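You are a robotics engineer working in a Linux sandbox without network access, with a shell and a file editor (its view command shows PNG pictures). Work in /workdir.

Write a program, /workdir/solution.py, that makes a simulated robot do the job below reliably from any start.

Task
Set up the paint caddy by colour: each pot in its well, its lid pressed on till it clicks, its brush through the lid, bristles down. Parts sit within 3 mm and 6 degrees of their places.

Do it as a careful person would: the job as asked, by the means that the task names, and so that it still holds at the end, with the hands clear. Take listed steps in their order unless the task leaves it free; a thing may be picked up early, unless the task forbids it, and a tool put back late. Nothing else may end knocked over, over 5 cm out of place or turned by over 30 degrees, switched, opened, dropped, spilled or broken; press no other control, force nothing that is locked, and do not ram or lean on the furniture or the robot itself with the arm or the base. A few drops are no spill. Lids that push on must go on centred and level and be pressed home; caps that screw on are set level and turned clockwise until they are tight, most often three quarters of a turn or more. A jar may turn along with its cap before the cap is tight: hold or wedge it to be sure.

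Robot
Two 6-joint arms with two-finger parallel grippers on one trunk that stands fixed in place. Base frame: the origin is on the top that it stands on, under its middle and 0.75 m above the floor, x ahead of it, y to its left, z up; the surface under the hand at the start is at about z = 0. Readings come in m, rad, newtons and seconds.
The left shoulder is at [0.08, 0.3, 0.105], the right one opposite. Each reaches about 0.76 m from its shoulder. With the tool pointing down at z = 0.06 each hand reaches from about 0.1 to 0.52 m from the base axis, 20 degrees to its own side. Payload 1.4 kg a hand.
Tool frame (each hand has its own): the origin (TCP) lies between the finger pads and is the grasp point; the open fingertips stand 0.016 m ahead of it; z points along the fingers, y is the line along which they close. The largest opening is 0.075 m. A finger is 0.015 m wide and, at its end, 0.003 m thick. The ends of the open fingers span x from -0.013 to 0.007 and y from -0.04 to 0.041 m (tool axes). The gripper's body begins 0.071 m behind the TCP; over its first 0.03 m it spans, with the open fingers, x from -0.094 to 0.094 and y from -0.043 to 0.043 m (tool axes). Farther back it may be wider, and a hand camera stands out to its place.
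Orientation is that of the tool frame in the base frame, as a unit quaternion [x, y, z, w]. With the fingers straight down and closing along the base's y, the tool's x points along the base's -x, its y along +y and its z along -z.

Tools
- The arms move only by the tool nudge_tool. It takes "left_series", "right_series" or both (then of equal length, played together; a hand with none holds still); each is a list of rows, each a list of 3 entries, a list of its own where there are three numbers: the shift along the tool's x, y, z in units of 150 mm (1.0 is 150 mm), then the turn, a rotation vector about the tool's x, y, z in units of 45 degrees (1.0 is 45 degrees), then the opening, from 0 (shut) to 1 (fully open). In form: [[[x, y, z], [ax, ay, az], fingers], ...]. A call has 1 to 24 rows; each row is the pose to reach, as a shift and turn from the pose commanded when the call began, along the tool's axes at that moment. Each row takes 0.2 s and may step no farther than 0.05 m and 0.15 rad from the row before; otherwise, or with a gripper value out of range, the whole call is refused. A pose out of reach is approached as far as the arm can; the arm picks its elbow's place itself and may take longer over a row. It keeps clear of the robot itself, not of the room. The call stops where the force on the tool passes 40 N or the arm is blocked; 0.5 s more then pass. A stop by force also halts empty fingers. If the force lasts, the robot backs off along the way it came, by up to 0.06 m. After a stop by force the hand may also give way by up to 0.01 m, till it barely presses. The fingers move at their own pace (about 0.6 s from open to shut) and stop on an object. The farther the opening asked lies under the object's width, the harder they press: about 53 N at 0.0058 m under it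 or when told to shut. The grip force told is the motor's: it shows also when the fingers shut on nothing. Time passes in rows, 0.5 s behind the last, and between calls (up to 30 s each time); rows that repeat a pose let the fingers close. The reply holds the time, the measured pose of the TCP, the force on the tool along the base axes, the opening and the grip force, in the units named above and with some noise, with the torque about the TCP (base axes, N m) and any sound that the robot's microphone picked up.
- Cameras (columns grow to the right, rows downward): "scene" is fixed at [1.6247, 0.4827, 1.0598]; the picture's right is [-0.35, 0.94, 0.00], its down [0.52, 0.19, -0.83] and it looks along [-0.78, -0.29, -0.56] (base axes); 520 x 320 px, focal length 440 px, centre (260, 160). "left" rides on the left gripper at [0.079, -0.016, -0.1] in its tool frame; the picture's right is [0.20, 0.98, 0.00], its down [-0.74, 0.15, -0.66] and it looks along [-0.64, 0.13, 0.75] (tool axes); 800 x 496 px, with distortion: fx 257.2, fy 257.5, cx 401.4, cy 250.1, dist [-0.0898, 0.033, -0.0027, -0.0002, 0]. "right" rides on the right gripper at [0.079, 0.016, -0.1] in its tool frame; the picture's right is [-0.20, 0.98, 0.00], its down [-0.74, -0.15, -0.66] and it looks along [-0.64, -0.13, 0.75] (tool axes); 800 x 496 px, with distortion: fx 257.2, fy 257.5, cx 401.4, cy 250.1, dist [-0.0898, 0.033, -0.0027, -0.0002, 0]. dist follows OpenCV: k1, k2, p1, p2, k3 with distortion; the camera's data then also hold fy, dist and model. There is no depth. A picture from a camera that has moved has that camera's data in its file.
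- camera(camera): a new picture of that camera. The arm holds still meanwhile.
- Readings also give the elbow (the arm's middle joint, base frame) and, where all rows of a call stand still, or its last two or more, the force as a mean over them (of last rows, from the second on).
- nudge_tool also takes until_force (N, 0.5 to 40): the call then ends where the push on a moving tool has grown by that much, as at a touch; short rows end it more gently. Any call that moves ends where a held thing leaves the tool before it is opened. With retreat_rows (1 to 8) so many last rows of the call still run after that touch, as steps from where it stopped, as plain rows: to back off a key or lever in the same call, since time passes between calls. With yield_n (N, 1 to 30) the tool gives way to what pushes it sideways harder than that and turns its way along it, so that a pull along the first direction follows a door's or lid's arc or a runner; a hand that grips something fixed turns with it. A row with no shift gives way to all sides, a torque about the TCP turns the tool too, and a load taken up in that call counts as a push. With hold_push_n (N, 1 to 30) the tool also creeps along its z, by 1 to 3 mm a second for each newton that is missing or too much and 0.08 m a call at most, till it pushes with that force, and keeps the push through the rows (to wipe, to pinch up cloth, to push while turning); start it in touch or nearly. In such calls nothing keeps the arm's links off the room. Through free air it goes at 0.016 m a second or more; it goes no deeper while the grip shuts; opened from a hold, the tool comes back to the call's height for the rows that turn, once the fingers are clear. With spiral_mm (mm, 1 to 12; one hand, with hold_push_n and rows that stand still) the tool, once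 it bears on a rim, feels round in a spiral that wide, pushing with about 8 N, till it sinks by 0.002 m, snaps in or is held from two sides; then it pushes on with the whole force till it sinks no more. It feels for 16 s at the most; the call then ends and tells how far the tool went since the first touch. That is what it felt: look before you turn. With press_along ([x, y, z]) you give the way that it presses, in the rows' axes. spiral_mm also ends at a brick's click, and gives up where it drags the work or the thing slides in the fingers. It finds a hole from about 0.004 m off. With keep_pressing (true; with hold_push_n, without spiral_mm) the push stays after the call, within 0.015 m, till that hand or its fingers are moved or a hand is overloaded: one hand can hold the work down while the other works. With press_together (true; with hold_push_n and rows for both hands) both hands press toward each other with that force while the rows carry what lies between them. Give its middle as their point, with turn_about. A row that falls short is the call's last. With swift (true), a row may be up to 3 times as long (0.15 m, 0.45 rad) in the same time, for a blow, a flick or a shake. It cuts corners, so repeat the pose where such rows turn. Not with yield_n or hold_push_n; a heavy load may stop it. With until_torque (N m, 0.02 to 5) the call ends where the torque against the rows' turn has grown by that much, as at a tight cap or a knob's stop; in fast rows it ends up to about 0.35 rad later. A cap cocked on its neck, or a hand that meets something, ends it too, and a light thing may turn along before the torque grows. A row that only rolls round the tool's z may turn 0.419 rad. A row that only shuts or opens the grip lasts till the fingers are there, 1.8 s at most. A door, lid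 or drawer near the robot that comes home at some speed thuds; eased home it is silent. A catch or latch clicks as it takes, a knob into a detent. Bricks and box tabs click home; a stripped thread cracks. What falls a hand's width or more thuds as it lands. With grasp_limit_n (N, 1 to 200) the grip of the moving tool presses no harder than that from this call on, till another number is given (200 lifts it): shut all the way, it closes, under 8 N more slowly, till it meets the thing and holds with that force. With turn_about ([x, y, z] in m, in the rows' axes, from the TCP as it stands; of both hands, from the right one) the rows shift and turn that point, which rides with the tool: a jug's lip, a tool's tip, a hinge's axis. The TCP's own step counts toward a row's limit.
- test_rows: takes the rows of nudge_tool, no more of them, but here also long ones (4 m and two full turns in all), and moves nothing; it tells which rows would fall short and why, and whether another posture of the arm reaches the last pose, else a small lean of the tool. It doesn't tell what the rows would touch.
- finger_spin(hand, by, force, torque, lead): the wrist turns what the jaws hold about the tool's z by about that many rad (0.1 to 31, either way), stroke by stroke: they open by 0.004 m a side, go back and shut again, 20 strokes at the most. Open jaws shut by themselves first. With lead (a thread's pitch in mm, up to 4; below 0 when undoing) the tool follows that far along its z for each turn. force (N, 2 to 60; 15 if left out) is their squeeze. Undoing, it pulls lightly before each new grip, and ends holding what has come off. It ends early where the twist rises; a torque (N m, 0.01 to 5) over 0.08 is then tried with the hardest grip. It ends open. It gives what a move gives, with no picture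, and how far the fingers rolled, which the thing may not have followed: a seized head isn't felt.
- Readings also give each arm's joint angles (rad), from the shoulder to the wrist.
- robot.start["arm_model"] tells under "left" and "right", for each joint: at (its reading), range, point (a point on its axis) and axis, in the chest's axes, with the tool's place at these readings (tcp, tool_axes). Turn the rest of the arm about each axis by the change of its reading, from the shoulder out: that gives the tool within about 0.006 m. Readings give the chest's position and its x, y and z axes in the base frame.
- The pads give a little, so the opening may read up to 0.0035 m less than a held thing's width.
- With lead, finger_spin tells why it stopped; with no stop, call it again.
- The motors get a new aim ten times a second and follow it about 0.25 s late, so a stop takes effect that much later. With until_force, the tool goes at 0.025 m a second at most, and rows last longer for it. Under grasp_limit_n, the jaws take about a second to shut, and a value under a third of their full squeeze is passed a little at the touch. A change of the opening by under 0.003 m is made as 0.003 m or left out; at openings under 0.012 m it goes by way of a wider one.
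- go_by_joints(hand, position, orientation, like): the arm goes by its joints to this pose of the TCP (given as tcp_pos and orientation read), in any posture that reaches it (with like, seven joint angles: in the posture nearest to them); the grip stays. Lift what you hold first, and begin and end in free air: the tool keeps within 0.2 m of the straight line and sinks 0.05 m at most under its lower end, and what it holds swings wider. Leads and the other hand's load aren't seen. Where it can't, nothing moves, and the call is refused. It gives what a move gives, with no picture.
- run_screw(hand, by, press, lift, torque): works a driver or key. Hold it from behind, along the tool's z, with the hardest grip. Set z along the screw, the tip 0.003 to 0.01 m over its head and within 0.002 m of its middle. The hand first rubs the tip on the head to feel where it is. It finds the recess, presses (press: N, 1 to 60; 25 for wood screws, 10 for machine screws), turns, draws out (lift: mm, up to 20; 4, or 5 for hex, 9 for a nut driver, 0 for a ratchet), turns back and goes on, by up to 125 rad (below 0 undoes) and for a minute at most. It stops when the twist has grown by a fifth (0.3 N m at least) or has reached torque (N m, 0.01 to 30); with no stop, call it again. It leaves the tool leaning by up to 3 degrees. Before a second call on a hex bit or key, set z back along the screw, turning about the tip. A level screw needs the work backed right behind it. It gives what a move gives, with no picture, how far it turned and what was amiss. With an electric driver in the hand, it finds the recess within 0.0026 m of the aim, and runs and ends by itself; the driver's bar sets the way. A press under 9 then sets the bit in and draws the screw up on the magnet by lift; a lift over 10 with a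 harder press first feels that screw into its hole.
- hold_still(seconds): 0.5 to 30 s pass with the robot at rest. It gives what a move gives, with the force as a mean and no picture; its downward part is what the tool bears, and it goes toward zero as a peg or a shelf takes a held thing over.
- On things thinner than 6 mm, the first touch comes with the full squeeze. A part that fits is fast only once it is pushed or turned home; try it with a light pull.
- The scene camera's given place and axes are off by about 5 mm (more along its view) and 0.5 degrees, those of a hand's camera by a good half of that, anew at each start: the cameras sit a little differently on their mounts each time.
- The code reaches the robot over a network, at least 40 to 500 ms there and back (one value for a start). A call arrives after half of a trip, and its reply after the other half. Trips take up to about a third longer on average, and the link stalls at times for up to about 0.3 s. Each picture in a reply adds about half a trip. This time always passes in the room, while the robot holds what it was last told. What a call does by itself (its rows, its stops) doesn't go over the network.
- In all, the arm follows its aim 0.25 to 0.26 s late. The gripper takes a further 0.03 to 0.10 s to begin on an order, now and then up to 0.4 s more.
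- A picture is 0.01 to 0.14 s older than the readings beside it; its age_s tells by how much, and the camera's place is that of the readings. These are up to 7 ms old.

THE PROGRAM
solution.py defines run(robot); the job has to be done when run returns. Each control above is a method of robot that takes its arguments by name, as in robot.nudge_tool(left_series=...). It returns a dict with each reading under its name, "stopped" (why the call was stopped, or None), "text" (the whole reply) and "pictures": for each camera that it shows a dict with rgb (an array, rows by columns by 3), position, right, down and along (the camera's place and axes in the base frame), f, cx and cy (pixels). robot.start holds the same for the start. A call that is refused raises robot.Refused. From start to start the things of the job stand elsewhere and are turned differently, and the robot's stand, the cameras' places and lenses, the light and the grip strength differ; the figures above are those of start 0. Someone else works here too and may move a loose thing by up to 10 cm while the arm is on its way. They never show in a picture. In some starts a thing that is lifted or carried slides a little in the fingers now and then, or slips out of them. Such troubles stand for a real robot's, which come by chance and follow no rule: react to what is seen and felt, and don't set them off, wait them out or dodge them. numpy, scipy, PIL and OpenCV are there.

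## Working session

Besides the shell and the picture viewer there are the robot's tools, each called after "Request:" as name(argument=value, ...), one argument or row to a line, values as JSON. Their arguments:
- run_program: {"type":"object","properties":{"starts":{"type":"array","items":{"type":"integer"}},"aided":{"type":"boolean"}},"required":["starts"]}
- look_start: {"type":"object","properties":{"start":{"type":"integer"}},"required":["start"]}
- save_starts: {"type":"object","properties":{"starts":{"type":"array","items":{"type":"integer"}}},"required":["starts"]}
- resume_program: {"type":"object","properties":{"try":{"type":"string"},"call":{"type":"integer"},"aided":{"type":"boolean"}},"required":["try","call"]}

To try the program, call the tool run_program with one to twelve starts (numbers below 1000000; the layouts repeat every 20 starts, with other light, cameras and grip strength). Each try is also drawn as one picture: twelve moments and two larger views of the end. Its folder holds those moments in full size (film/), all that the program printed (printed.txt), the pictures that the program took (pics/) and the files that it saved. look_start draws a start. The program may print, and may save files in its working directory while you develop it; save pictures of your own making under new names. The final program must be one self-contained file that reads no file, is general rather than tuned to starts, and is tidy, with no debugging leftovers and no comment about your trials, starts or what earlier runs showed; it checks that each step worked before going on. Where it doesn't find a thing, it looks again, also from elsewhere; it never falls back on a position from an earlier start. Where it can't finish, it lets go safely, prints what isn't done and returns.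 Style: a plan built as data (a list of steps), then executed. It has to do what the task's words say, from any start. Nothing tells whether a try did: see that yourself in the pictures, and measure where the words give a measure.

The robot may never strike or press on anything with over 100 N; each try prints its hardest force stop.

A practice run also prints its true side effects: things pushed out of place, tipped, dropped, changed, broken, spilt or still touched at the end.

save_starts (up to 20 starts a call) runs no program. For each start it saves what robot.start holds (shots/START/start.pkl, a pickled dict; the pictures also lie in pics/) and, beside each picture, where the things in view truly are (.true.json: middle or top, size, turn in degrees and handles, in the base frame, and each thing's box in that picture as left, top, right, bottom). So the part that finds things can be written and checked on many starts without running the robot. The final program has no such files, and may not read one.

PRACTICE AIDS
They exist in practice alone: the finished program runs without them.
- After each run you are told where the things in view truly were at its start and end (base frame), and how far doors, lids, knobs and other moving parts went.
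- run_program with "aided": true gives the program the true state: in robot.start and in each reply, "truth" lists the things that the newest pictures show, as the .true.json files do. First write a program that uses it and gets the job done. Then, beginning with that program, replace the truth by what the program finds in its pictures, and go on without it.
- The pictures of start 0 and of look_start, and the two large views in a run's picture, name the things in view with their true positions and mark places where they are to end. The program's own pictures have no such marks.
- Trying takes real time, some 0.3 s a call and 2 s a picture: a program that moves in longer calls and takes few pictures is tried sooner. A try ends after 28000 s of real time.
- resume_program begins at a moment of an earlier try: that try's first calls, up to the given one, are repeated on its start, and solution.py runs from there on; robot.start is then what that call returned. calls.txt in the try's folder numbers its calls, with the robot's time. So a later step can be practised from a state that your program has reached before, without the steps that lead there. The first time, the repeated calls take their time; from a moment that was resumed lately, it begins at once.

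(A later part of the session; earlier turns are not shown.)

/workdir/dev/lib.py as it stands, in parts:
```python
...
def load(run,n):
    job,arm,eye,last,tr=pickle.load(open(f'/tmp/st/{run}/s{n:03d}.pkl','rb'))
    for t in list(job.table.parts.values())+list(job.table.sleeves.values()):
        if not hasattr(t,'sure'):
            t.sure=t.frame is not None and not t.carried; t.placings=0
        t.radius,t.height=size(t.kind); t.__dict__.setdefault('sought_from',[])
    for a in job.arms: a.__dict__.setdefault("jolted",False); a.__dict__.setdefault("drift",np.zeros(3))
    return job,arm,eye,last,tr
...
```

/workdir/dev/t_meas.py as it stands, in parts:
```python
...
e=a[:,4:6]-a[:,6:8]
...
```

```bash
cd /workdir; cat src/c_arm.py; python3 dev/t_over.py rings
```

```text
# ---------------------------------------------------------------- the arms

class Arm:
    """One arm: its kinematics, what has been learnt of its errors, and its moves.

    The robot reads and is commanded in poses that are off by some degrees; true(joints) is the corrected pose.
    """

    JOINTS = [0, 1, 3, 4, 5, 6]
    TRAVEL = np.array([0.4, 0.35, 0.25, 0.2, 0.2, 0.1])  # metres that a radian of each joint counts for
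    STIFFNESS = np.array([80, 80, 80, 40, 10, 10])  # N m a radian
    # Joint offsets, sag of three joints, turn and shift of the tool, shift of the base.
    ERROR_SPREAD = np.array([0.02] + [0.04] * 5 + [0.05] * 3 + [0.01] * 3 + [0.003] * 3 + [0.002] * 3)

    def __init__(self, robot, name):
        self.robot, self.name = robot, name
        model, chest = robot.start["arm_model"][name], np.array(robot.start["chest position"])
        self.zero, self.limits, self.points, axes = (
            np.array(model[key], float)[self.JOINTS] for key in ("at", "range", "point", "axis"))
        self.points, self.axes = self.points + chest, unit(axes)
        self.tool = pose(model["tcp"] + chest, Rotation.from_matrix(np.transpose(model["tool_axes"])).as_matrix())
        wrist = self.points[5] + self.axes[5] * dot(self.points[4] - self.points[5], self.axes[5])
        self.wrist = carry(inverse(self.tool), wrist[None])
        self.links = np.linalg.norm(np.diff(np.vstack([self.points[1:4], wrist]), axis=0), axis=1)
        self.angles_at_zero = self.angles(self.tool)
        self.signs = np.sign(np.diag(self.angles(self.chain(self.zero + 0.01 * np.eye(6))[0]) - self.angles_at_zero))
        self.side = np.sign(self.points[0, 1])
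        self.foot = Solids([POLE, (pose(self.points[0] * (1, 1, 0) - (0.028, 0, 0)), FOOT_HALF, False)])
        self.errors, self.offset, self.sightings = np.zeros(len(self.ERROR_SPREAD)), np.eye(4), []
        self.held, self.in_hand, self.jolted = None, None, False
        self.grip, self.clicks = FULL_OPENING, 0
        self.drift = np.zeros(3)  # by how much its brushes end beside where it means to stand them
        self.note(robot.start)
        self.command, self.shunned = self.reading, np.empty((0, 6))
        self.mount = self.given_mount = inverse(self.reading) @ camera_pose(robot.start["pictures"][name])

    def chain(self, joints):
        """The tool's pose and the joints' places."""
        frame, places = np.eye(4), []
        for k, (point, axis) in enumerate(zip(self.points, self.axes)):
            spin = turn(np.multiply.outer(joints[..., k] - self.zero[k], axis))
            frame = frame @ pose(point - spin @ point, spin)
            places.append(carry(frame, point[None])[..., 0, :])
        return frame @ self.tool, np.stack(places, -2)

    def angles(self, frames):
        """The joints' angles but for their zeros and signs; NaN out of reach."""
        wrist = carry(frames, self.wrist)[..., 0, :] - self.points[0]
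        heading = np.arctan2(wrist[..., 1], wrist[..., 0])
        axes = turn(np.multiply.outer(-heading, UP)) @ frames[..., :3, :3]
        pitch = np.arctan2(axes[..., 0, 2], -axes[..., 2, 2]) - np.pi / 2
        shoulder = self.points[1] - self.points[0]
        out = np.hypot(wrist[..., 0], wrist[..., 1]) - np.hypot(*shoulder[:2]) - self.links[2] * np.cos(pitch)
        up = wrist[..., 2] - shoulder[2] - self.links[2] * np.sin(pitch)
        upper, fore = self.links[:2]
        cosine = (out ** 2 + up ** 2 - upper ** 2 - fore ** 2) / (2 * upper * fore)
        bend = np.arccos(np.where(np.abs(cosine) < 1, cosine, np.nan))
        rise = np.arctan2(up, out) + np.arctan2(fore * np.sin(bend), upper + fore * np.cos(bend))
        hinge = np.stack([np.sin(pitch), 0 * pitch, -np.cos(pitch)], -1)
        roll = np.arctan2(dot(hinge, axes[..., 1]), dot(hinge, axes[..., 0]))
        return np.stack([heading, rise, bend, pitch - rise + bend, np.arcsin(axes[..., 1, 2]), roll], -1)

    def joints_for(self, readings):
        return self.zero + self.signs * (self.angles(readings) - self.angles_at_zero)

    def modelled(self, joints, errors):
        tool, places = self.chain(joints)
        middle = (tool[..., None, :3, 3] + places[..., 3:4, :]) / 2
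        lever = np.linalg.norm(middle[..., :2] - self.points[0, :2], axis=-1) - np.linalg.norm(
            places[..., 1:4, :2] - self.points[0, :2], axis=-1)
        joints = joints + errors[:6]
        joints[..., 1:4] += errors[6:9] * lever
        return pose(errors[15:]) @ self.chain(joints)[0] @ pose(errors[12:15], turn(errors[9:12]))

    def misses(self, errors, caddy):
        """How badly these errors explain the sightings of the caddy."""
        joints, eyes, seen, weights = (np.array(part) for part in zip(*self.sightings))
        expected = eyes @ inverse(self.modelled(joints, errors) @ self.mount) @ caddy
        return np.r_[np.ravel(weights @ step_to(expected, seen)[..., None]), errors / self.ERROR_SPREAD]

    def true(self, joints):
        return self.offset @ self.modelled(joints, self.errors)

    def solve(self, goals, margin=0.1):
        """The joints that truly bring the tool to the goals, and whether they keep clear of their limits."""
        readings, lost = goals, False
        for _ in range(4):
            joints = self.joints_for(readings)
            lost = np.isnan(joints).any(-1)
            joints = np.where(lost[..., None], self.zero, joints)
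            better = readings @ inverse(self.true(joints)) @ goals
            readings = np.where(lost[..., None, None], readings, better)
        room = np.minimum(joints - self.limits[:, 0], self.limits[:, 1] - joints).min(-1)
        return joints, ~lost & (room > margin) & (self.bend(joints) > 0.15 + 2 * margin)

    def bend(self, joints):
        """How far the elbow is from straight."""
        return (joints[..., 2] - self.zero[2]) * self.signs[2] + self.angles_at_zero[2]

    def balls(self, opening):
        """Balls (x, y, z, radius) that fill the hand."""
        boom = np.linspace((-0.01, 0, -0.11), self.mount[:3, 3] + (0.003, 0, -0.003), 7)
        fingers = [(FINGER_BALLS + [0, opening / 2, 0, 0]) * [1, side, 1, 1] for side in (-1, 1)]
        return np.vstack([*fingers, BODY_BALLS, np.c_[boom, [0.009] * 6 + [0.018]]])

    def leeway(self, joints, opening):
        """How far the hand is from what the robot reckons to be its own body, for each row of joints."""
        (tool, places), balls = self.chain(joints), self.balls(opening)
        hand, upper_arm = carry(tool, balls[:, :3]), np.linspace(places[:, 1], places[:, 2], 7, axis=1)
        own = distance(hand[:, :, None], upper_arm[:, None]).min(2) - 0.048
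        return (np.minimum(own, self.foot.distance(hand) - 0.004) - balls[:, 3]).min(1)

    def clearance(self, joints, opening, solids, floor, loaded=True):
        """The least distance of the arm and its load from the solids, the floor and the robot, for each row."""
        balls = self.balls(opening)
        if self.held and loaded:
            load = self.held.balls()
            balls = np.vstack([balls, np.c_[carry(self.in_hand, load[:, :3]), load[:, 3]]])
        hand, places = carry(self.true(joints), balls[:, :3]), self.chain(joints + self.errors[:6])[1]
        links = np.hstack([np.linspace(places[:, k], places[:, k + 1], 7, axis=1) for k in (1, 2)] + [places[:, 4:5]])
        near = np.minimum(solids.distance(hand), hand[..., 2] - floor) - balls[:, 3]
        return np.min([near.min(1), solids.distance(links).min(1) - 0.038, self.leeway(joints, opening)], axis=0)

    def note(self, reply):
        rotation = Rotation.from_quat(reply[f"{self.name}_orientation"]).as_matrix()
        self.posture = np.array(reply[f"{self.name}_joint angles"])
        self.read(pose(reply[f"{self.name}_tcp_pos"], rotation))
        self.opening = reply[f"{self.name}_finger_gap"]
        self.force = np.array(reply[f"{self.name}_ft_force"])
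        self.clicks += any(sound in str(reply.get("heard")) for sound in ("snap", "click"))

    def read(self, reading):
        self.reading, self.joints = reading, self.joints_for(reading)
        if np.isnan(self.joints).any():
            self.joints = self.posture[self.JOINTS]

    def picture(self):
        picture = self.robot.camera(camera=self.name)["pictures"][self.name]
        self.read(camera_pose(picture) @ inverse(self.given_mount))
        self.offset = np.eye(4)
        return View(picture, self.here @ self.mount)

    def holding(self):
        dbg("gap %.1f" % mm(self.opening))
        return -0.006 < self.opening - 2 * self.held.radius < 0.003

    @property
    def here(self):
        return self.true(self.joints)

    def take_up(self):
        """Make the robot's command a known one: at the start, and after a stop."""
        self.command = raised(self.reading, 0.004)
        orientation = Rotation.from_matrix(self.command[:3, :3]).as_quat()
        with suppress(self.robot.Refused):
            self.note(self.robot.go_by_joints(hand=self.name, position=self.command[:3, 3].tolist(),
                                              orientation=orientation.tolist(), like=self.posture.tolist()))

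    def play(self, commands):
        """Go through poses in the robot's own terms."""
        while len(commands):
            part, commands = np.array(commands[:24]), commands[24:]
            steps = step_to(inverse(self.command) @ part, np.eye(4))
            rows = [[(s[3:] / 0.15).tolist(), (s[:3] / (np.pi / 4)).tolist(), self.grip / FULL_OPENING] for s in steps]
            reply = self.robot.nudge_tool(**{f"{self.name}_series": rows})
            self.note(reply)
            self.command = part[-1]
            if reply["stopped"] or "out of reach" in reply["text"]:
                self.take_up()
                raise Trouble(f"the {self.name} arm was stopped: {reply['stopped'] or 'out of reach'}")

    def aim(self, command, pace=0.015):
        """Move the command in a straight line."""
        step = step_to(command, self.command)
        count = int(np.ceil(max(np.linalg.norm(step[3:]) / pace, np.linalg.norm(step[:3]) / 0.08, 1e-9)))
        self.play(moved(self.command, np.outer(np.arange(1, count + 1) / count, step)))

    def joints_at(self, goal):
        joints, reachable = self.solve(goal, margin=0.0)
        if not reachable:
            raise Trouble(f"the {self.name} arm can't reach")
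        return joints

    def glide(self, goal):
        """Move straight to a true pose, give or take the lag of the joints."""
        self.aim(self.chain(self.joints_at(goal))[0])

    def levers(self, joints, point):
        """How a point of the hand moves with each joint."""
        places = carry(self.true(joints[..., None, :] + 1e-4 * np.eye(7, 6)), point[None])[..., 0, :]
        return (places[..., :6, :] - places[..., 6:, :]) / 1e-4

    def creep(self, goal, point=UP * 0, aside=(0, 0)):
        """Take a short step to a true pose, keeping the lag of the joints so that it cancels.

        On the way a point of the hand is shifted aside, without the shoulder, which sticks the most.
        """
        step = self.joints_at(goal) - self.joints
        step[[0, 2, 3]] += np.linalg.solve(self.levers(self.joints, point)[[0, 2, 3]].T, (*aside, 0))
        lag = self.joints_for(self.command) - self.joints
        lag[(lag * step < 0) & (np.abs(step) > (0.001, 0.004, 0.004, 0.004, 0.004, 0.004))] = 0
        self.aim(self.chain(self.joints + lag + step)[0], pace=0.012)

    def pressing(self, joints, point, force):
        """The aims of the springy joints that push a point of the hand straight down with this force."""
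        return joints - force * self.levers(joints, point)[..., 2] / self.STIFFNESS

    def press(self, point, force):
        self.aim(self.chain(self.pressing(self.joints, point, force))[0], pace=0.006)

    def follow(self, route):
        """Go through the joint angles of a route, easing in and out at each of them."""
        commands = []
        for start, end in zip(route, route[1:]):
            poses = self.chain(np.linspace(start, end, 21))[0]
            steps = step_to(poses[1:], poses[:-1])
            need = max(np.linalg.norm(steps[:, 3:], axis=1).max() / 0.026,
                       np.linalg.norm(steps[:, :3], axis=1).max() / 0.08)
            share = np.linspace(0, 1, int(20 * need) + 3)[1:]
            share = share - 0.5 * np.sin(2 * np.pi * share) / (2 * np.pi)
            commands += list(self.chain(start + np.outer(share, end - start))[0])
        self.play(commands + commands[-1:])

        self.grip = opening
        try:
            self.play([self.command])
        except Trouble:
            self.play([self.command])  # from where it has stopped

    def postures(self, azimuths, radii, heights, turns, tilts):
        """The reachable ones of all such postures; angles are in degrees and count toward the other arm."""
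        mixes = itertools.product(azimuths, radii, heights, turns, tilts)
        azimuth, radius, height, swing, tilt = np.transpose(list(mixes))
        azimuth, yaw = -self.side * np.radians([azimuth, azimuth + swing])
        places = np.c_[self.points[0, :2] + radius[:, None] * np.c_[np.cos(azimuth), np.sin(azimuth)], height]
        joints, reachable = self.solve(pose(places, pointing(yaw, np.radians(tilt))))
        return joints[reachable]

    def sees(self, joints, points):
        """Which of the points lie in the clear part of the picture, for each row of joints."""
        local = carry(inverse(self.true(joints) @ self.mount), points)
        x, y = local[..., 0] / local[..., 2], local[..., 1] / local[..., 2]
        ahead = (local[..., 2] > 0) & (np.linalg.norm(local, axis=-1) < SIGHT)
        return ahead & (np.abs(x) < 1.1) & (y > -0.8) & (y < -0.15)

    def rate(self, tools, lift, opening, solids, force):
        """The cost of working and pressing at each of the tool poses, coming from and leaving to lift above it."""
        joints, reachable = self.solve(backed(tools[..., None, :, :], np.linspace(0, lift, 4)))
        reachable = reachable.all(-1)
        costs, joints = np.full(reachable.shape, np.inf), joints[reachable]
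        if len(joints):
            room = self.clearance(joints.reshape(-1, 6), opening, solids, MAT - 0.012, False).reshape(-1, 4).min(1)
            pressed = self.pressing(joints[:, 0], PINCH, force)
            room = np.minimum(room, self.leeway(pressed, opening) + 0.004)
            joints = np.hstack([joints, pressed[:, None]])
            wrist = joints[:, 0, 4:] - self.limits[4:].mean(1)
            end = np.minimum(joints - self.limits[:, 0], self.limits[:, 1] - joints).min((1, 2))
            bend = self.bend(joints).min(1)
            strain = dot(wrist, wrist * (2.0, 0.4)) + 0.05 / np.maximum(end, 1e-3) + 0.3 / bend ** 2
            strain += 3 * (distance(joints[:, :1], self.shunned) < 0.3).sum(1)
            costs[reachable] = np.where(room > 0.004, 0.04 / np.clip(room, 0.004, 0.02) + strain, np.inf)
        return costs

    def route(self, goal, solids, floor):
        """Joint angles to go through on a clear way to the goal."""
        def room(joints):
            return self.clearance(joints, max(self.opening, self.grip), solids, floor)

        def clear(a, b):
            length = distance(*self.true(np.array([a, b]))[:, :3, 3]) + 0.1 * np.abs(b - a).max()
            joints = np.linspace(a, b, int(length / 0.014) + 3)
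            from_ends = distance(self.true(joints)[:, None, :3, 3], self.true(ends)[:, :3, 3])
            return (room(joints) > np.minimum((at_ends + 0.15 * from_ends).min(1), 0.018)).all()

        ends = np.array([self.joints, goal])
        at_ends = np.minimum(room(ends), 0.018) - 0.003
        if clear(*ends):
            return ends
        random = np.random.default_rng(0)
        for scatter in (0.15, 0.3, 0.5):
            vias = ends[0] + np.outer(random.uniform(-0.2, 1.2, 500).clip(0, 1), ends[1] - ends[0])
            vias += scatter * random.normal(size=vias.shape) * (0.7, 1, 1, 1, 0.5, 0.5)
            vias = vias[((vias > self.limits[:, 0] + 0.1) & (vias < self.limits[:, 1] - 0.1)).all(1)]
            vias = vias[self.bend(vias) > 0.35]
            nodes = np.vstack([ends, vias[room(vias) > 0.022][:90]])
            costs = distance(nodes[:, None] * self.TRAVEL, nodes * self.TRAVEL) + 0.05
            checked = set()
            for _ in range(250):
                lengths, onward = dijkstra(costs, indices=1, return_predecessors=True)
                if np.isinf(lengths[0]):
                    break
                path = [0]
                while path[-1] != 1:
                    path.append(onward[path[-1]])
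                for a, b in zip(path, path[1:]):
                    if (a, b) not in checked and not clear(nodes[a], nodes[b]):
                        costs[a, b] = costs[b, a] = 0
                        break
                    checked.add((a, b))
                else:
                    return nodes[path]
        raise Trouble(f"no clear way for the {self.name} arm")
usable 166 of 216 lateral err 0.0 0.6 truth sd 0.93 depth err -0.26 1.49 truth sd 1.04 lean [0.9 3.  9.7]
red 17 -0.05 0.43 | orange 25 0.03 0.65 | yellow 28 0.22 1.01 | green 34 0.02 0.42 | blue 31 -0.1 0.42 | purple 31 -0.11 0.34 | 
robust sd 0.49
[[404.     1.    -0.09   0.99  -1.22   0.12   1.     2.32   1.     0.68  52.     0.26]
 [218.     1.     2.3    0.     1.25   0.     1.     6.51   1.     0.44  34.     0.17]
 [218.     2.     4.02  -0.99   2.23  -0.15   1.     8.51   0.95   0.77  56.     0.15]]
[[ 402.      3.      1.46    1.95   -0.32   -1.1     1.      0.66    1.      0.87   67.      0.2 ]
 [ 404.      0.      1.6     2.24    1.4    -0.07    1.      2.76    0.98    0.64   49.      0.29]
 [ 404.      4.     -1.87   -2.15    0.09    0.62    1.      0.52    1.      0.84   65.      0.17]
 [ 409.      3.      1.48    2.05    0.07    0.88    1.      0.23    1.      0.9    69.      0.24]
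 [ 410.      3.      1.97    2.77   -0.18   -0.59    1.      0.44    1.      0.87   67.      0.2 ]
 [ 415.      2.     -1.54   -2.08   -1.22    0.81    1.      2.24    0.98    0.79   60.      0.24]
 [ 438.      1.     -1.39   -1.93    0.01    0.52    1.      0.58    1.      0.78   60.      0.15]
 [ 438.      2.     -1.34   -1.9     0.2    -0.61    1.      0.22    0.95    0.84   62.      0.16]
 [  58.      1.     -1.68   -1.92    0.33    0.57    1.      0.75    0.98    0.82   62.      0.16]
 [2718.      0.     -1.59   -2.23    0.73    2.      1.      1.3     1.      0.87   66.      0.19]
 [2718.      2.     -1.54   -2.51    0.72    1.3     1.      1.19    0.94    0.84   61.      0.15]]
```

```bash
cd /workdir; cat dev/mock.py; cat dev/mocks.sh; cat dev/build.py; cat dev/shim.py; nproc
```

```text
"""mock.py LAYOUT [events...]: run solution.py on a kinematic toy robot (logic test only). events: drop:KIND:COLOUR:POSE  move:KIND:COLOUR  slide:KIND:COLOUR"""
import sys,pickle,json,glob,os,time,numpy as np,cv2,shutil
G={}; exec(compile(open(os.environ.get('SOL','/workdir/solution.py')).read(),'/workdir/solution.py','exec'),G); globals().update({k:v for k,v in G.items() if not k.startswith('__')})
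N=int(sys.argv[1]); EV=[a.split(':') for a in sys.argv[2:] if ':' in a]
start=pickle.load(open(f'/workdir/shots/{N%20}/start.pkl','rb'))
tr=json.load(open(glob.glob(f'/workdir/shots/{N%20}/pics/*scene*.true.json')[0])); tr=tr['things'] if 'things' in tr else tr
RGB=dict(red=(190,35,35),orange=(235,110,30),yellow=(240,195,35),green=(45,130,50),blue=(40,85,170),purple=(110,50,150))
rng=np.random.default_rng(N)
cad=[t for t in tr if 'caddy' in t['name']]
by=[t['centre'][1] for t in tr if 'brush' in t['name']]
cc=cad[0]['centre'] if cad else [.39 if [t for t in tr if "brush" in t["name"]][0]["centre"][0]<.3 else .26,np.mean(by),0]
CAD=pose((cc[0],cc[1],CADDY_TOP)); W=dict(zip(COLOURS,carry(CAD,WELLS)))
things=[]
for kind in KINDS:
    cs=[t['centre'] for t in tr if kind in t['name']]
    k=0
    while len(cs)<6:
        k+=1; c=np.mean(cs,0)+np.r_[rng.uniform(-.13,.13,2),0]*(1+k/1000)
        if min(distance(c[:2],np.array(t['centre'][:2])) for t in tr+[{'centre':x} for x in cs])>.08-k*1e-5 and abs(c[1]-cc[1])>.19 and .17<c[0]<.49: cs.append(c)
    things+=[Thing(kind,col,pose((c[0],c[1],MAT))) for col,c in zip(rng.permutation(COLOURS),cs)]
if N>=100:
    flip=N%2; yc=rng.choice([-.175,-.125,-.075,-.025,.025,.075,.125,.175]); xc=.325+(rng.choice([-.025,.025]) if N>=200 else 0)
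    M=pose((xc,yc,0),turn(UP*np.pi*flip)); CAD=M@pose((.065,0,CADDY_TOP)); cc=CAD[:3,3]
    W=dict(zip(['purple','blue','green','yellow','orange','red'],carry(CAD,WELLS)))
    pl={('brush',c):np.array([-.075,-.125+.05*i]) for i,c in enumerate(['green','red','yellow','purple','orange','blue'])}
    for c,(x,y) in dict(red=(.048,.29),orange=(-.04,.205),yellow=(.136,.29),green=(.048,.205),blue=(.136,.205),purple=(-.04,.29)).items(): pl['pot',c]=np.array([x,y])
    for c,(x,y) in dict(red=(.048,.205),orange=(.136,.29),yellow=(-.04,.29),green=(.136,.205),blue=(-.04,.205),purple=(.048,.29)).items(): pl['lid',c]=np.array([x,-y])
    for k in list(pl)[6:]:
        for _ in range(6):
            p=pl[k]+rng.uniform(-.1,.1,2); w=carry(M,np.r_[p,0][None])[0]
            if min(distance(p,q) for j,q in pl.items() if j!=k)>.066 and abs(p[1])>.178 and abs(p[1])<.39 and -.145<p[0]<.2 and min(np.hypot(w[0]-.06,abs(w[1])-.3),.3)>.12: pl[k]=p; break
    things=[Thing(k,c,pose(carry(M,np.r_[p,MAT][None])[0])) for (k,c),p in pl.items()]
    print('MOCK LAYOUT flip',flip,'xc',xc,'yc',yc)
SL=[t.frame.copy() for t in things if t.kind=='brush']
get=lambda k,c:[t for t in things if t.kind==k and t.colour==c][0]
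class Robot:
    replay=True
    class Refused(Exception): pass
    def __init__(s):
        s.start=start; s.t=0; s.a={n:Arm(s,n) for n in ('left','right')}; s.np=0
        for a in s.a.values(): a.cmd=a.reading.copy(); a.pos=a.reading.copy(); a.gap=.075; a.f=0; a.load=None; a.worst=1
    def reply(s,text='',stopped=None):
        r=dict(stopped=stopped,text=text,time=s.t,pictures={},heard='snap' if 'snap' in text else None)
        for n,a in s.a.items():
            r.update({n+'_tcp_pos':a.pos[:3,3].tolist(),n+'_orientation':Rotation.from_matrix(a.pos[:3,:3]).as_quat().tolist(),n+'_finger_gap':a.gap,n+'_ft_force':[0,0,a.f],n+'_joint angles':np.insert(a.joints_for(a.pos),2,0).tolist(),n+'_grasp_force':53. if a.load else 0.})
        return r
    def support(s,t):
        foot=t.frame[:3,3]
        if lean(t.frame)>20: return -1
        for c,w in W.items():
            d=distance(foot[:2],w[:2]); pot=get('pot',c); inw=distance(pot.frame[:2,3],w[:2])<.003 and pot is not t
            if t.kind=='pot' and d<.002: return SEAT['pot']
            if t.kind=='lid' and inw and d<.05:
                return (SEAT['lid']+(0 if getattr(t,'clicked',0) else .002)) if distance(foot[:2],pot.frame[:2,3])<.0015 else MOUTH['lid']
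            if t.kind=='brush' and inw and d<.03: return SEAT['brush'] if d<.008 else MOUTH['brush']
        return CADDY_TOP if (np.abs(foot[:2]-CAD[:2,3])<CADDY_HALF[:2]).all() else MAT
    def go_by_joints(s,hand,position,orientation,like):
        a=s.a[hand]; a.cmd=pose(position,Rotation.from_quat(orientation).as_matrix()); a.pos=a.cmd.copy(); s.t+=1; return s.reply()
    def hold_still(s,seconds): s.t+=seconds; return s.reply()
    def nudge_tool(s,**kw):
        (key,rows),=kw.items(); a=s.a[key.split('_')[0]]; base=a.cmd; text=''; assert 1<=len(rows)<=24
        s.t+=.7
        for sh,ro,g in rows:
            new=base@pose(np.array(sh)*.15,turn(np.array(ro)*np.pi/4)); st=step_to(new,a.cmd); s.t+=.2
            if np.linalg.norm(st[3:])>.05 or np.linalg.norm(st[:3])>.15 or not 0<=g<=1: raise s.Refused('row too long')
            q=a.joints_for(new)
            if not ((q>a.limits[:,0])&(q<a.limits[:,1])).all(): return s.reply('hand out of reach')
            if a.leeway(q[None],a.gap)[0]<-.003: print('MOCK HIT self'); return s.reply('hand out of reach')
            before=a.pos; a.cmd=new; a.pos=new.copy(); a.f=0
            if a.load:
                t=a.load; t.frame=a.pos@a.rel; sup=s.support(t); low=t.frame[2,3]
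                was=getattr(t,'rests',None); t.rests=None
                if was is not None and low<was+1e-4:
                    a.pos=before; t.frame=a.pos@a.rel; t.rests=was; a.f=800*(was-low)
                elif low<sup-1e-4 and sup>0:
                    a.f=800*(sup-low); a.pos=raised(before,sup-(before@a.rel)[2,3]) if sup-low>.008 else raised(a.pos,sup-low); t.frame=a.pos@a.rel; t.rests=sup
                if t.kind=='lid' and t.rests and .05<t.rests<.07 and a.f>14 and not getattr(t,'clicked',0):
                    t.clicked=1; t.rests-=.002; a.pos=raised(a.pos,-.002); t.frame=a.pos@a.rel; text='heard: snap'
                for e in list(EV):
                    if e[1:3]==[t.kind,t.colour] and t.frame[2,3]>a.lifted+.05:
                        if e[0]=='drop':
                            EV.remove(e); a.load=None; a.gap=0; m=t.middle*(1,1,0)+np.r_[rng.uniform(-.02,.02,2),0]; an=rng.uniform(0,6.3); ax=np.r_[np.cos(an),np.sin(an),0]
                            if t.kind=='brush': m=m+(-.045,0,0); ax=np.r_[0,np.sign(ax[0]),0]
                            t.frame={'up':pose(m+UP*MAT),'lying':standing(m-ax*t.height/2+UP*(MAT+t.radius),ax),'flipped':standing(m+UP*(MAT+t.height),-UP)}[e[3]]
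                            print('MOCK drop',t,desc(t.frame)); return s.reply(stopped='the held thing left the tool')
                        if e[0]=='slide':
                            EV.remove(e); a.rel=pose(PINCH)@pose((0,0,.003),turn([0,.15,0]))@pose(-PINCH)@a.rel; t.frame=a.pos@a.rel
            for e in list(EV):
                t=get(*e[1:3])
                if e[0]=='move' and distance(t.middle,a.pos[:3,3])<.13:
                    EV.remove(e)
                    for _ in range(200):
                        p=t.frame[:3,3]+np.r_[rng.uniform(-.07,.07,2),0]
                        if min(distance(p[:2],o.middle[:2]) for o in things if o is not t)>.065 and abs(p[1]-cc[1])>.17: t.frame=pose(p); print('MOCK move',t,mm(p)); break
            want=g*.075; a.gap=want if not a.load else max(want,a.gap)
            if a.load and want>2*a.load.radius:
                t=a.load; a.load=None; t.rests=None; sup=s.support(t); print('MOCK release',t,desc(t.frame),'above %.1f'%mm(t.frame[2,3]-sup))
                if lean(t.frame)<20: t.frame=pose((*t.frame[:2,3],sup))
            elif not a.load and want<.004:
                for t in things:
                    p=carry(inverse(t.frame)@a.pos,PINCH[None])[0]
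                    if np.hypot(*p[:2])<.011 and 0<p[2]<t.height+.003:
                        a.load=t; a.rel=inverse(a.pos)@t.frame; a.rel[1,3]-=carry(a.rel,UP[None]*p[2])[0,1]; a.gap=2*t.radius-.0015; a.lifted=t.frame[2,3]
            q=a.joints_for(a.pos)[None]; a.errors*=0
            sol=Solids([POLE,(raised(CAD,-CADDY_HALF[2]),CADDY_HALF,False)]+[t.solid() for t in things if t is not a.load and distance(t.middle,a.pos[:3,3])<.4 and not (a.gap<.004 and distance(t.middle,a.pos[:3,3])<.06)])
            c=a.clearance(q,a.gap,sol,MAT-.003)[0]
            if c<-.002: print('MOCK HIT',a.name,'%.1f'%mm(c),mm(a.pos[:3,3]))
        return s.reply(text)
    def camera(s,camera):
        a=s.a[camera]; p=dict(start['pictures'][camera]); eye=a.pos@a.mount; s.t+=.25; s.np+=1
        im=np.full((496,800,3),135,np.uint8); v=View.__new__(View); v.focal=np.array([p['f'],p['fy']]); v.centre=np.array([p['cx'],p['cy']]); v.distortion=p['dist']; v.eye=eye
        def poly(pts,col):
            loc=(pts-eye[:3,3])@eye[:3,:3]; ok=(loc[:,2]>.012)&(np.abs(loc[:,:2]).max(1)<2.6*loc[:,2])
            if ok.sum()>3:
                m=np.zeros((496*2,1600),np.uint8); cv2.fillConvexPoly(big,cv2.convexHull(np.rint((v.pixels(pts[ok])*2+.5)*16).astype(np.int32)),col,cv2.LINE_8,4)
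        big=np.full((992,1600,3),135,np.uint8)
        an=np.linspace(0,2*np.pi,48); circ=np.c_[np.cos(an),np.sin(an),0*an]
        def body(fr,prof,col):
            for (r0,h0),(r1,h1) in zip(prof,prof[1:]):
                n=max(1,int((h1-h0)/.015))
                for k in range(n): poly(carry(fr,np.vstack([circ*(r0+(r1-r0)*u/n)+UP*(h0+(h1-h0)*u/n) for u in (k,k+1)])),col)
        for c,w in W.items(): poly(w+circ*.0358,RGB[c])
        items=[(t.middle,t) for t in things]+[(f[:3,3]+UP*.03,f) for f in SL]
        for m,t in sorted(items,key=lambda i:-distance(i[0][:2],eye[:2,3])+i[0][2]*.05):
            if not isinstance(t,Thing): body(t,PROFILES['sleeve'],(190,170,150)); continue
            prof=PROFILES[t.kind]; z=t.frame[2,3]
            if t.kind=='brush' and z<.03 and lean(t.frame)<20: prof=[(.0052,(.069 if z<.012 else .077)-z)]+prof[1:]
            if t.kind=='pot' and .012<z<.03 and lean(t.frame)<20: prof=[(.025,.037-z),prof[-1]]
            body(t.frame,prof,RGB[t.colour])
        for h in FINGER_HULLS:
            for side in (-1,1): poly(carry(a.pos,(h+[0,a.gap/2,0])*[1,side,1]),(45,45,45))
        im=cv2.GaussianBlur(cv2.resize(big,(800,496),interpolation=cv2.INTER_AREA),(0,0),.6); im[380:,250:550]=(52,50,51)
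        cv2.imwrite(f'{s.np:03d}.png',im[...,::-1])
        p['rgb']=im; p.update(position=eye[:3,3],right=eye[:3,0],down=eye[:3,1],along=eye[:3,2]); return dict(stopped=None,text='',pictures={camera:p})
D=f'/tmp/mock{N}'; shutil.rmtree(D,ignore_errors=True); os.makedirs(D); os.chdir(D)
if 'ov' in sys.argv: os.makedirs('/tmp/ov',exist_ok=True); G['KEEP_DIR']='/tmp/ov'
r=Robot()
if 'prof' in sys.argv:
    import cProfile,pstats; cProfile.run('G["run"](r)','/tmp/prof'); pstats.Stats('/tmp/prof').sort_stats('cumtime').print_stats(50)
else: G['run'](r)
bad=[f'{t} {desc(pose(-np.r_[W[t.colour][:2],SEAT[t.kind]])@t.frame)}' for t in things if distance(t.frame[:3,3],np.r_[W[t.colour][:2],SEAT[t.kind]])>.003 or (t.kind=='lid' and not getattr(t,'clicked',0))]
print('MOCK END t=%.0f pics=%d'%(r.t,r.np),'bad:',len(bad),bad[:4])
#!/bin/bash
# mocks.sh N N ...: mock runs, two at a time -> /tmp/m/N.txt
cp /tmp/sol_dev.py /tmp/sol_mock.py; mkdir -p /tmp/m
printf '%s\n' "$@" | xargs -P2 -I{} sh -c 'OMP_NUM_THREADS=1 SOL=/tmp/sol_mock.py timeout 400 python3 /workdir/dev/mock.py {} > /tmp/m/{}.txt 2>&1'
for n in "$@"; do echo "$n $(grep -o 'flip.*' /tmp/m/$n.txt): $(grep -c relay /tmp/m/$n.txt) relays, $(grep -c 'MOCK HIT' /tmp/m/$n.txt) hits, $(grep -c TROUBLE /tmp/m/$n.txt) troubles, maxcost $(grep -o 'cost [0-9.inf]*' /tmp/m/$n.txt | cut -c6- | sort -g | tail -1) $(grep 'MOCK END' /tmp/m/$n.txt | cut -c1-120)"; done
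import sys,re
src=''.join(open('/workdir/src/'+f).read() for f in ['a_base.py','b_vision.py','c_arm.py','c2_table.py','d_job.py'])
if 'final' in sys.argv:
    src=''.join(l for l in src.splitlines(True) if not l.rstrip().endswith('# dbg') and not l.lstrip().startswith('dbg('))
    src=re.sub(r'\n{4,}','\n\n\n',src)
else:
    src+=open('/workdir/dev/shim.py').read()
    for a in sys.argv[1:]:
        if a.endswith('.pkl'):
            import base64,zlib
            src+='\nRESUME=%r\n'%base64.b64encode(zlib.compress(open(a,'rb').read())).decode()
        elif a.endswith('.py'): src+='\n'+open(a).read()
        elif '=' in a: src+='\n'+a+'\n'
open('/workdir/solution.py','w').write(src)


# ---- dev shim
import pickle as _pickle, time as _time, traceback as _tb
np.set_printoptions(precision=1, suppress=True, linewidth=200)
_LOG = []
LIMIT = 1700
_STATE = {'t': 0, 'n': 0, 'pics': 0}
def dbg(*a):
    if len(a) == 1 and (a[0] is None or isinstance(a[0], list)): return
    print(f"[{_STATE['n']} p{_STATE['pics']} {_STATE['t']:.0f}s]", *a, file=_OUT[0] if _OUT else None, flush=True)
_OUT = []
def mm(x): return np.asarray(x) * 1000
def desc(T): return f"{mm(T[:3,3])} ax{np.degrees(T[:2,2])}"
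class _Logged:
    def __init__(self, robot):
        self._r = robot; self.start = robot.start; self.Refused = robot.Refused
    def __getattr__(self, name):
        def call(**kw):
            if _STATE['t'] > LIMIT: raise SystemError('dev time limit')
            r = getattr(self._r, name)(**kw)
            _STATE['n'] += 1; _STATE['t'] = r.get('time') or _STATE['t']
            if name == 'camera': _STATE['pics'] += 1; _STATE['truth'] = r.get('truth')
            slim = dict(r); slim['pictures'] = {c: {k: v for k, v in p.items() if k != 'rgb'} for c, p in r.get('pictures', {}).items()}
            _LOG.append((name, kw, slim))
            extra = [l for l in r['text'].splitlines() if not any(l.startswith(p) for p in ('time', 'left_', 'right_', 'chest', 'taken', 'left joints', 'right joints', 'truth', 'stops so far'))]
            if extra or r['stopped']: dbg('REPLY', name, r['stopped'], extra)
            return r
        return call
_run = run
def run(robot):
    t = _time.time(); c = _time.process_time()
    if getattr(robot, 'replay', False) is not True: _OUT.append(open('dbg.txt', 'w'))
    try:
        _run(_Logged(robot))
    except Exception:
        _tb.print_exc(); print(_tb.format_exc())
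    finally:
        for v in _KEPT: keep(v)
        if getattr(robot, 'replay', False) is not True:
            _pickle.dump((robot.start, _LOG), open('log.pkl', 'wb'))
        print('real', round(_time.time() - t), 'cpu', round(_time.process_time() - c), 'sim', round(_STATE['t']))
Fit.__repr__ = lambda f: f"<{f.matched} s{f.support:.2f} c{f.coverage:.2f}>"

_KEPT = []
KEEP_DIR = '.'
def draw(view, scale=1):
    im = cv2.resize(np.clip(view.image, 0, 255).astype(np.uint8)[..., ::-1], None, fx=scale, fy=scale, interpolation=cv2.INTER_CUBIC).copy()
    for here, m, t in getattr(view, 'drawn', []):
        for p, a, b in zip(here, m, t):
            cv2.circle(im, tuple(np.rint((p + .5) * scale - .5).astype(int).tolist()), 0 if scale < 2 else 1, (255, 255, 255) if a else (255, 0, 255) if b else (255, 255, 0), -1)
    return im
def keep(view):
    if KEEP_DIR != '.': cv2.imwrite(f"{KEEP_DIR}/p{view.number:03d}.png", draw(view, 2)[:700])
_vinit = View.__init__
def _vi(self, *a):
    _vinit(self, *a); self.number = _STATE['pics']
View.__init__ = _vi

import sys as _sys, types as _types, base64 as _b64, zlib as _zlib
_mod = _types.ModuleType('sol'); _sys.modules['sol'] = _mod
for _c in (Job, Arm, Table, Thing, View, Solids):
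    _c.__module__ = 'sol'; setattr(_mod, _c.__name__, _c)
def _gs(self):
    return {k: v for k, v in self.__dict__.items() if k != 'robot'}
Job.__getstate__ = Arm.__getstate__ = _gs
def checkpoint(job, **extra):
    extra.pop('view', None)
    if KEEP_DIR == '.': _pickle.dump((job, extra, dict(_STATE)), open(f"ck_{_STATE['n']:04d}.pkl", 'wb'))
    dbg('CHECKPOINT', _STATE['n'])
def restore(robot):
    job, extra, state = _pickle.loads(_zlib.decompress(_b64.b64decode(RESUME)))
    _STATE.update(state)
    job.robot = robot
    for a in job.arms: a.robot = robot
    return job, extra
def later(view):
    if KEEP_DIR != '.': _KEPT.append(view)
def truth(thing, table=None):
    c = [t for t in _STATE.get('truth') or [] if thing.kind in t['name']]
    if not c or thing.frame is None: return ''
    t = min(c, key=lambda t: distance(np.array(t['centre']), thing.middle))
    return f"TRUE mid {mm(t['centre'])} tilt {t['tilt']} mine-true {mm(thing.middle - t['centre'])}"
2
```

```bash
cd /workdir; python3 - <<'E'
import numpy as np
a=np.load('/tmp/over_rings.npy'); k=(a[:,6]>0)&~np.isnan(a[:,3])&(a[:,7]<5)&(a[:,8]>=.9)&(a[:,9]>=.6)
print(k.sum(),len(a)); e,t=a[k,2],a[k,3]
print('est on truth',np.polyfit(t,e,1),'truth on est',np.polyfit(e,t,1),'resid',(t-np.polyval(np.polyfit(e,t,1),e)).std(), e.std(), t.std())
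for lo,hi in((0,.17),(.17,.22),(.22,.4)):
    j=k&(a[:,11]>=lo)&(a[:,11]<hi); print(lo,hi,j.sum(),np.polyfit(a[j,2],a[j,3],1).round(2),(a[j,2]-a[j,3]).std().round(2))
np.set_printoptions(suppress=True,linewidth=160)
print(a[np.isin(a[:,0],[423,438,2718])].round(2))
nk=~k; print('unusable by colour',[int((nk&(a[:,1]==c)).sum()) for c in range(6)]); print(a[nk][:,[0,1,7,8,9,10,11]].round(2)[:40])
E
python3 dev/t_meas.py 020 | tail -8
```

```text
134 216
est on truth [ 0.7309185  -0.06820313] truth on est [1.12399141 0.04756155] resid 0.4128137903862202 0.7880325778966718 0.9772174016402857
0 0.17 37 [1.24 0.17] 0.43
0.17 0.22 40 [1.09 0.  ] 0.39
0.22 0.4 57 [1.12 0.03] 0.44
[[ 423.      0.     -0.3     0.01    0.15    0.78    1.      0.41    1.      0.71   55.      0.29]
 [ 423.      1.     -0.51   -0.31    0.08   -0.56    0.      0.61    1.      0.32   25.      0.24]
 [ 423.      2.     -0.57   -0.51    0.16    0.59    0.      1.03    0.94    0.21   15.      0.22]
 [ 423.      3.      0.22   -0.18    0.37    0.76    1.      0.65    1.      0.87   66.      0.23]
 [ 423.      4.      0.41    0.95   -0.56   -2.26    1.      1.09    1.      0.82   63.      0.16]
 [ 423.      5.     -0.3    -0.42   -0.59   -2.42    1.      1.11    1.      0.79   61.      0.13]
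 [ 438.      0.     -0.86   -0.76    0.29    0.65    1.      0.48    1.      0.87   67.      0.2 ]
 [ 438.      1.     -1.39   -1.93    0.01    0.52    1.      0.58    1.      0.78   60.      0.15]
 [ 438.      2.     -1.34   -1.9     0.2    -0.61    1.      0.22    0.95    0.84   62.      0.16]
 [ 438.      3.      1.      1.83   -0.58    1.28    1.      1.09    1.      0.9    69.      0.27]
 [ 438.      4.     -0.22   -0.48    0.4     3.13    1.      0.67    1.      0.75   58.      0.24]
 [ 438.      5.      0.13    0.     -0.3     0.      1.      0.57    1.      0.61   47.      0.24]
 [2718.      0.     -1.59   -2.23    0.73    2.      1.      1.3     1.      0.87   66.      0.19]
 [2718.      1.     -0.9    -1.64    0.64    1.52    1.      1.24    1.      0.74   57.      0.15]
 [2718.      2.     -1.54   -2.51    0.72    1.3     1.      1.19    0.94    0.84   61.      0.15]
 [2718.      3.     -1.77   -1.36   -1.41   -0.39    1.      2.61    0.98    0.87   65.      0.27]
 [2718.      4.     -0.18   -0.63    0.26    2.15    1.      0.43    0.98    0.74   56.      0.24]
 [2718.      5.      0.05    0.     -0.14    0.      1.      0.33    1.      0.56   43.      0.24]]
unusable by colour [24, 24, 10, 2, 9, 13]
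[[400.     0.     0.98   1.     0.12   9.     0.26]
 [400.     1.     0.53   1.     0.16  12.     0.25]
 [401.     0.     0.     0.     0.36   0.     0.31]
 [401.     1.     6.77   0.92   0.66  46.     0.27]
 [402.     1.     0.69   1.     0.16  12.     0.25]
 [402.     2.     0.5    1.     0.21  16.     0.26]
 [402.     4.     1.46   0.89   0.84  58.     0.17]
 [403.     0.     1.27   1.     0.59  45.     0.27]
 [403.     1.     1.45   1.     0.09   7.     0.22]
 [403.     2.     0.01   1.     0.06   5.     0.2 ]
 [404.     5.     0.36   0.77   0.84  50.     0.18]
 [405.     0.     0.09   1.     0.42  32.     0.24]
 [406.     0.     3.43   1.     0.23  18.     0.32]
 [406.     1.     4.39   1.     0.43  33.     0.27]
 [407.     0.     1.76   1.     0.29  22.     0.31]
 [407.     1.     8.1    0.98   0.68  51.     0.27]
 [407.     5.     1.89   0.89   0.82  56.     0.16]
 [408.     0.     0.     0.     0.     0.     0.3 ]
 [408.     1.     0.76   1.     0.49  37.     0.26]
 [409.     0.     1.22   1.     0.11   8.     0.31]
 [409.     1.     8.19   1.     0.68  52.     0.26]
 [410.     1.     1.47   1.     0.14  11.     0.26]
 [410.     2.     2.36   1.     0.45  34.     0.26]
 [410.     5.     1.17   0.86   0.81  55.     0.18]
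 [411.     0.     0.22   1.     0.22  17.     0.31]
 [411.     4.     1.3    1.     0.57  44.     0.19]
 [412.     1.     2.6    1.     0.48  37.     0.26]
 [413.     0.     0.46   1.     0.58  44.     0.27]
 [413.     1.     0.23   1.     0.05   4.     0.22]
 [413.     2.     0.7    1.     0.18  14.     0.2 ]
 [414.     0.     0.7    1.     0.08   6.     0.31]
 [414.     1.     7.05   0.97   0.75  56.     0.26]
 [414.     5.     2.75   0.86   0.82  54.     0.15]
 [415.     0.     0.27   1.     0.05   4.     0.31]
 [415.     1.     5.31   0.89   0.7   47.     0.27]
 [416.     4.     0.09   0.89   0.84  58.     0.17]
 [417.     0.     0.49   1.     0.14  11.     0.31]
 [417.     1.     4.58   1.     0.57  43.     0.27]
 [417.     5.     0.28   0.88   0.84  57.     0.16]
 [418.     0.     8.55   0.21   0.52   9.     0.22]]
yellow     3 est [-0.2  -0.77] true [ 0.33 -0.67] err sd [0.87 0.37]
yellow L18 4 est [ 0.   -0.42] true [-0.25 -1.  ] err sd [0.34 0.19]
green     3 est [0.7  1.07] true [0.   1.33] err sd [0.57 0.12]
green L18 3 est [0.3  0.13] true [ 0.33 -0.33] err sd [0.45 0.19]
blue     3 est [ 0.07 -1.07] true [ 0.   -0.67] err sd [0.37 0.24]
blue L18 3 est [0.7  0.03] true [1. 0.] err sd [0.33 0.31]
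purple     3 est [-0.73 -0.53] true [-0.67  0.  ] err sd [0.82 0.26]
purple L18 3 est [0.8  0.27] true [0.67 0.33] err sd [0.66 0.31]
```

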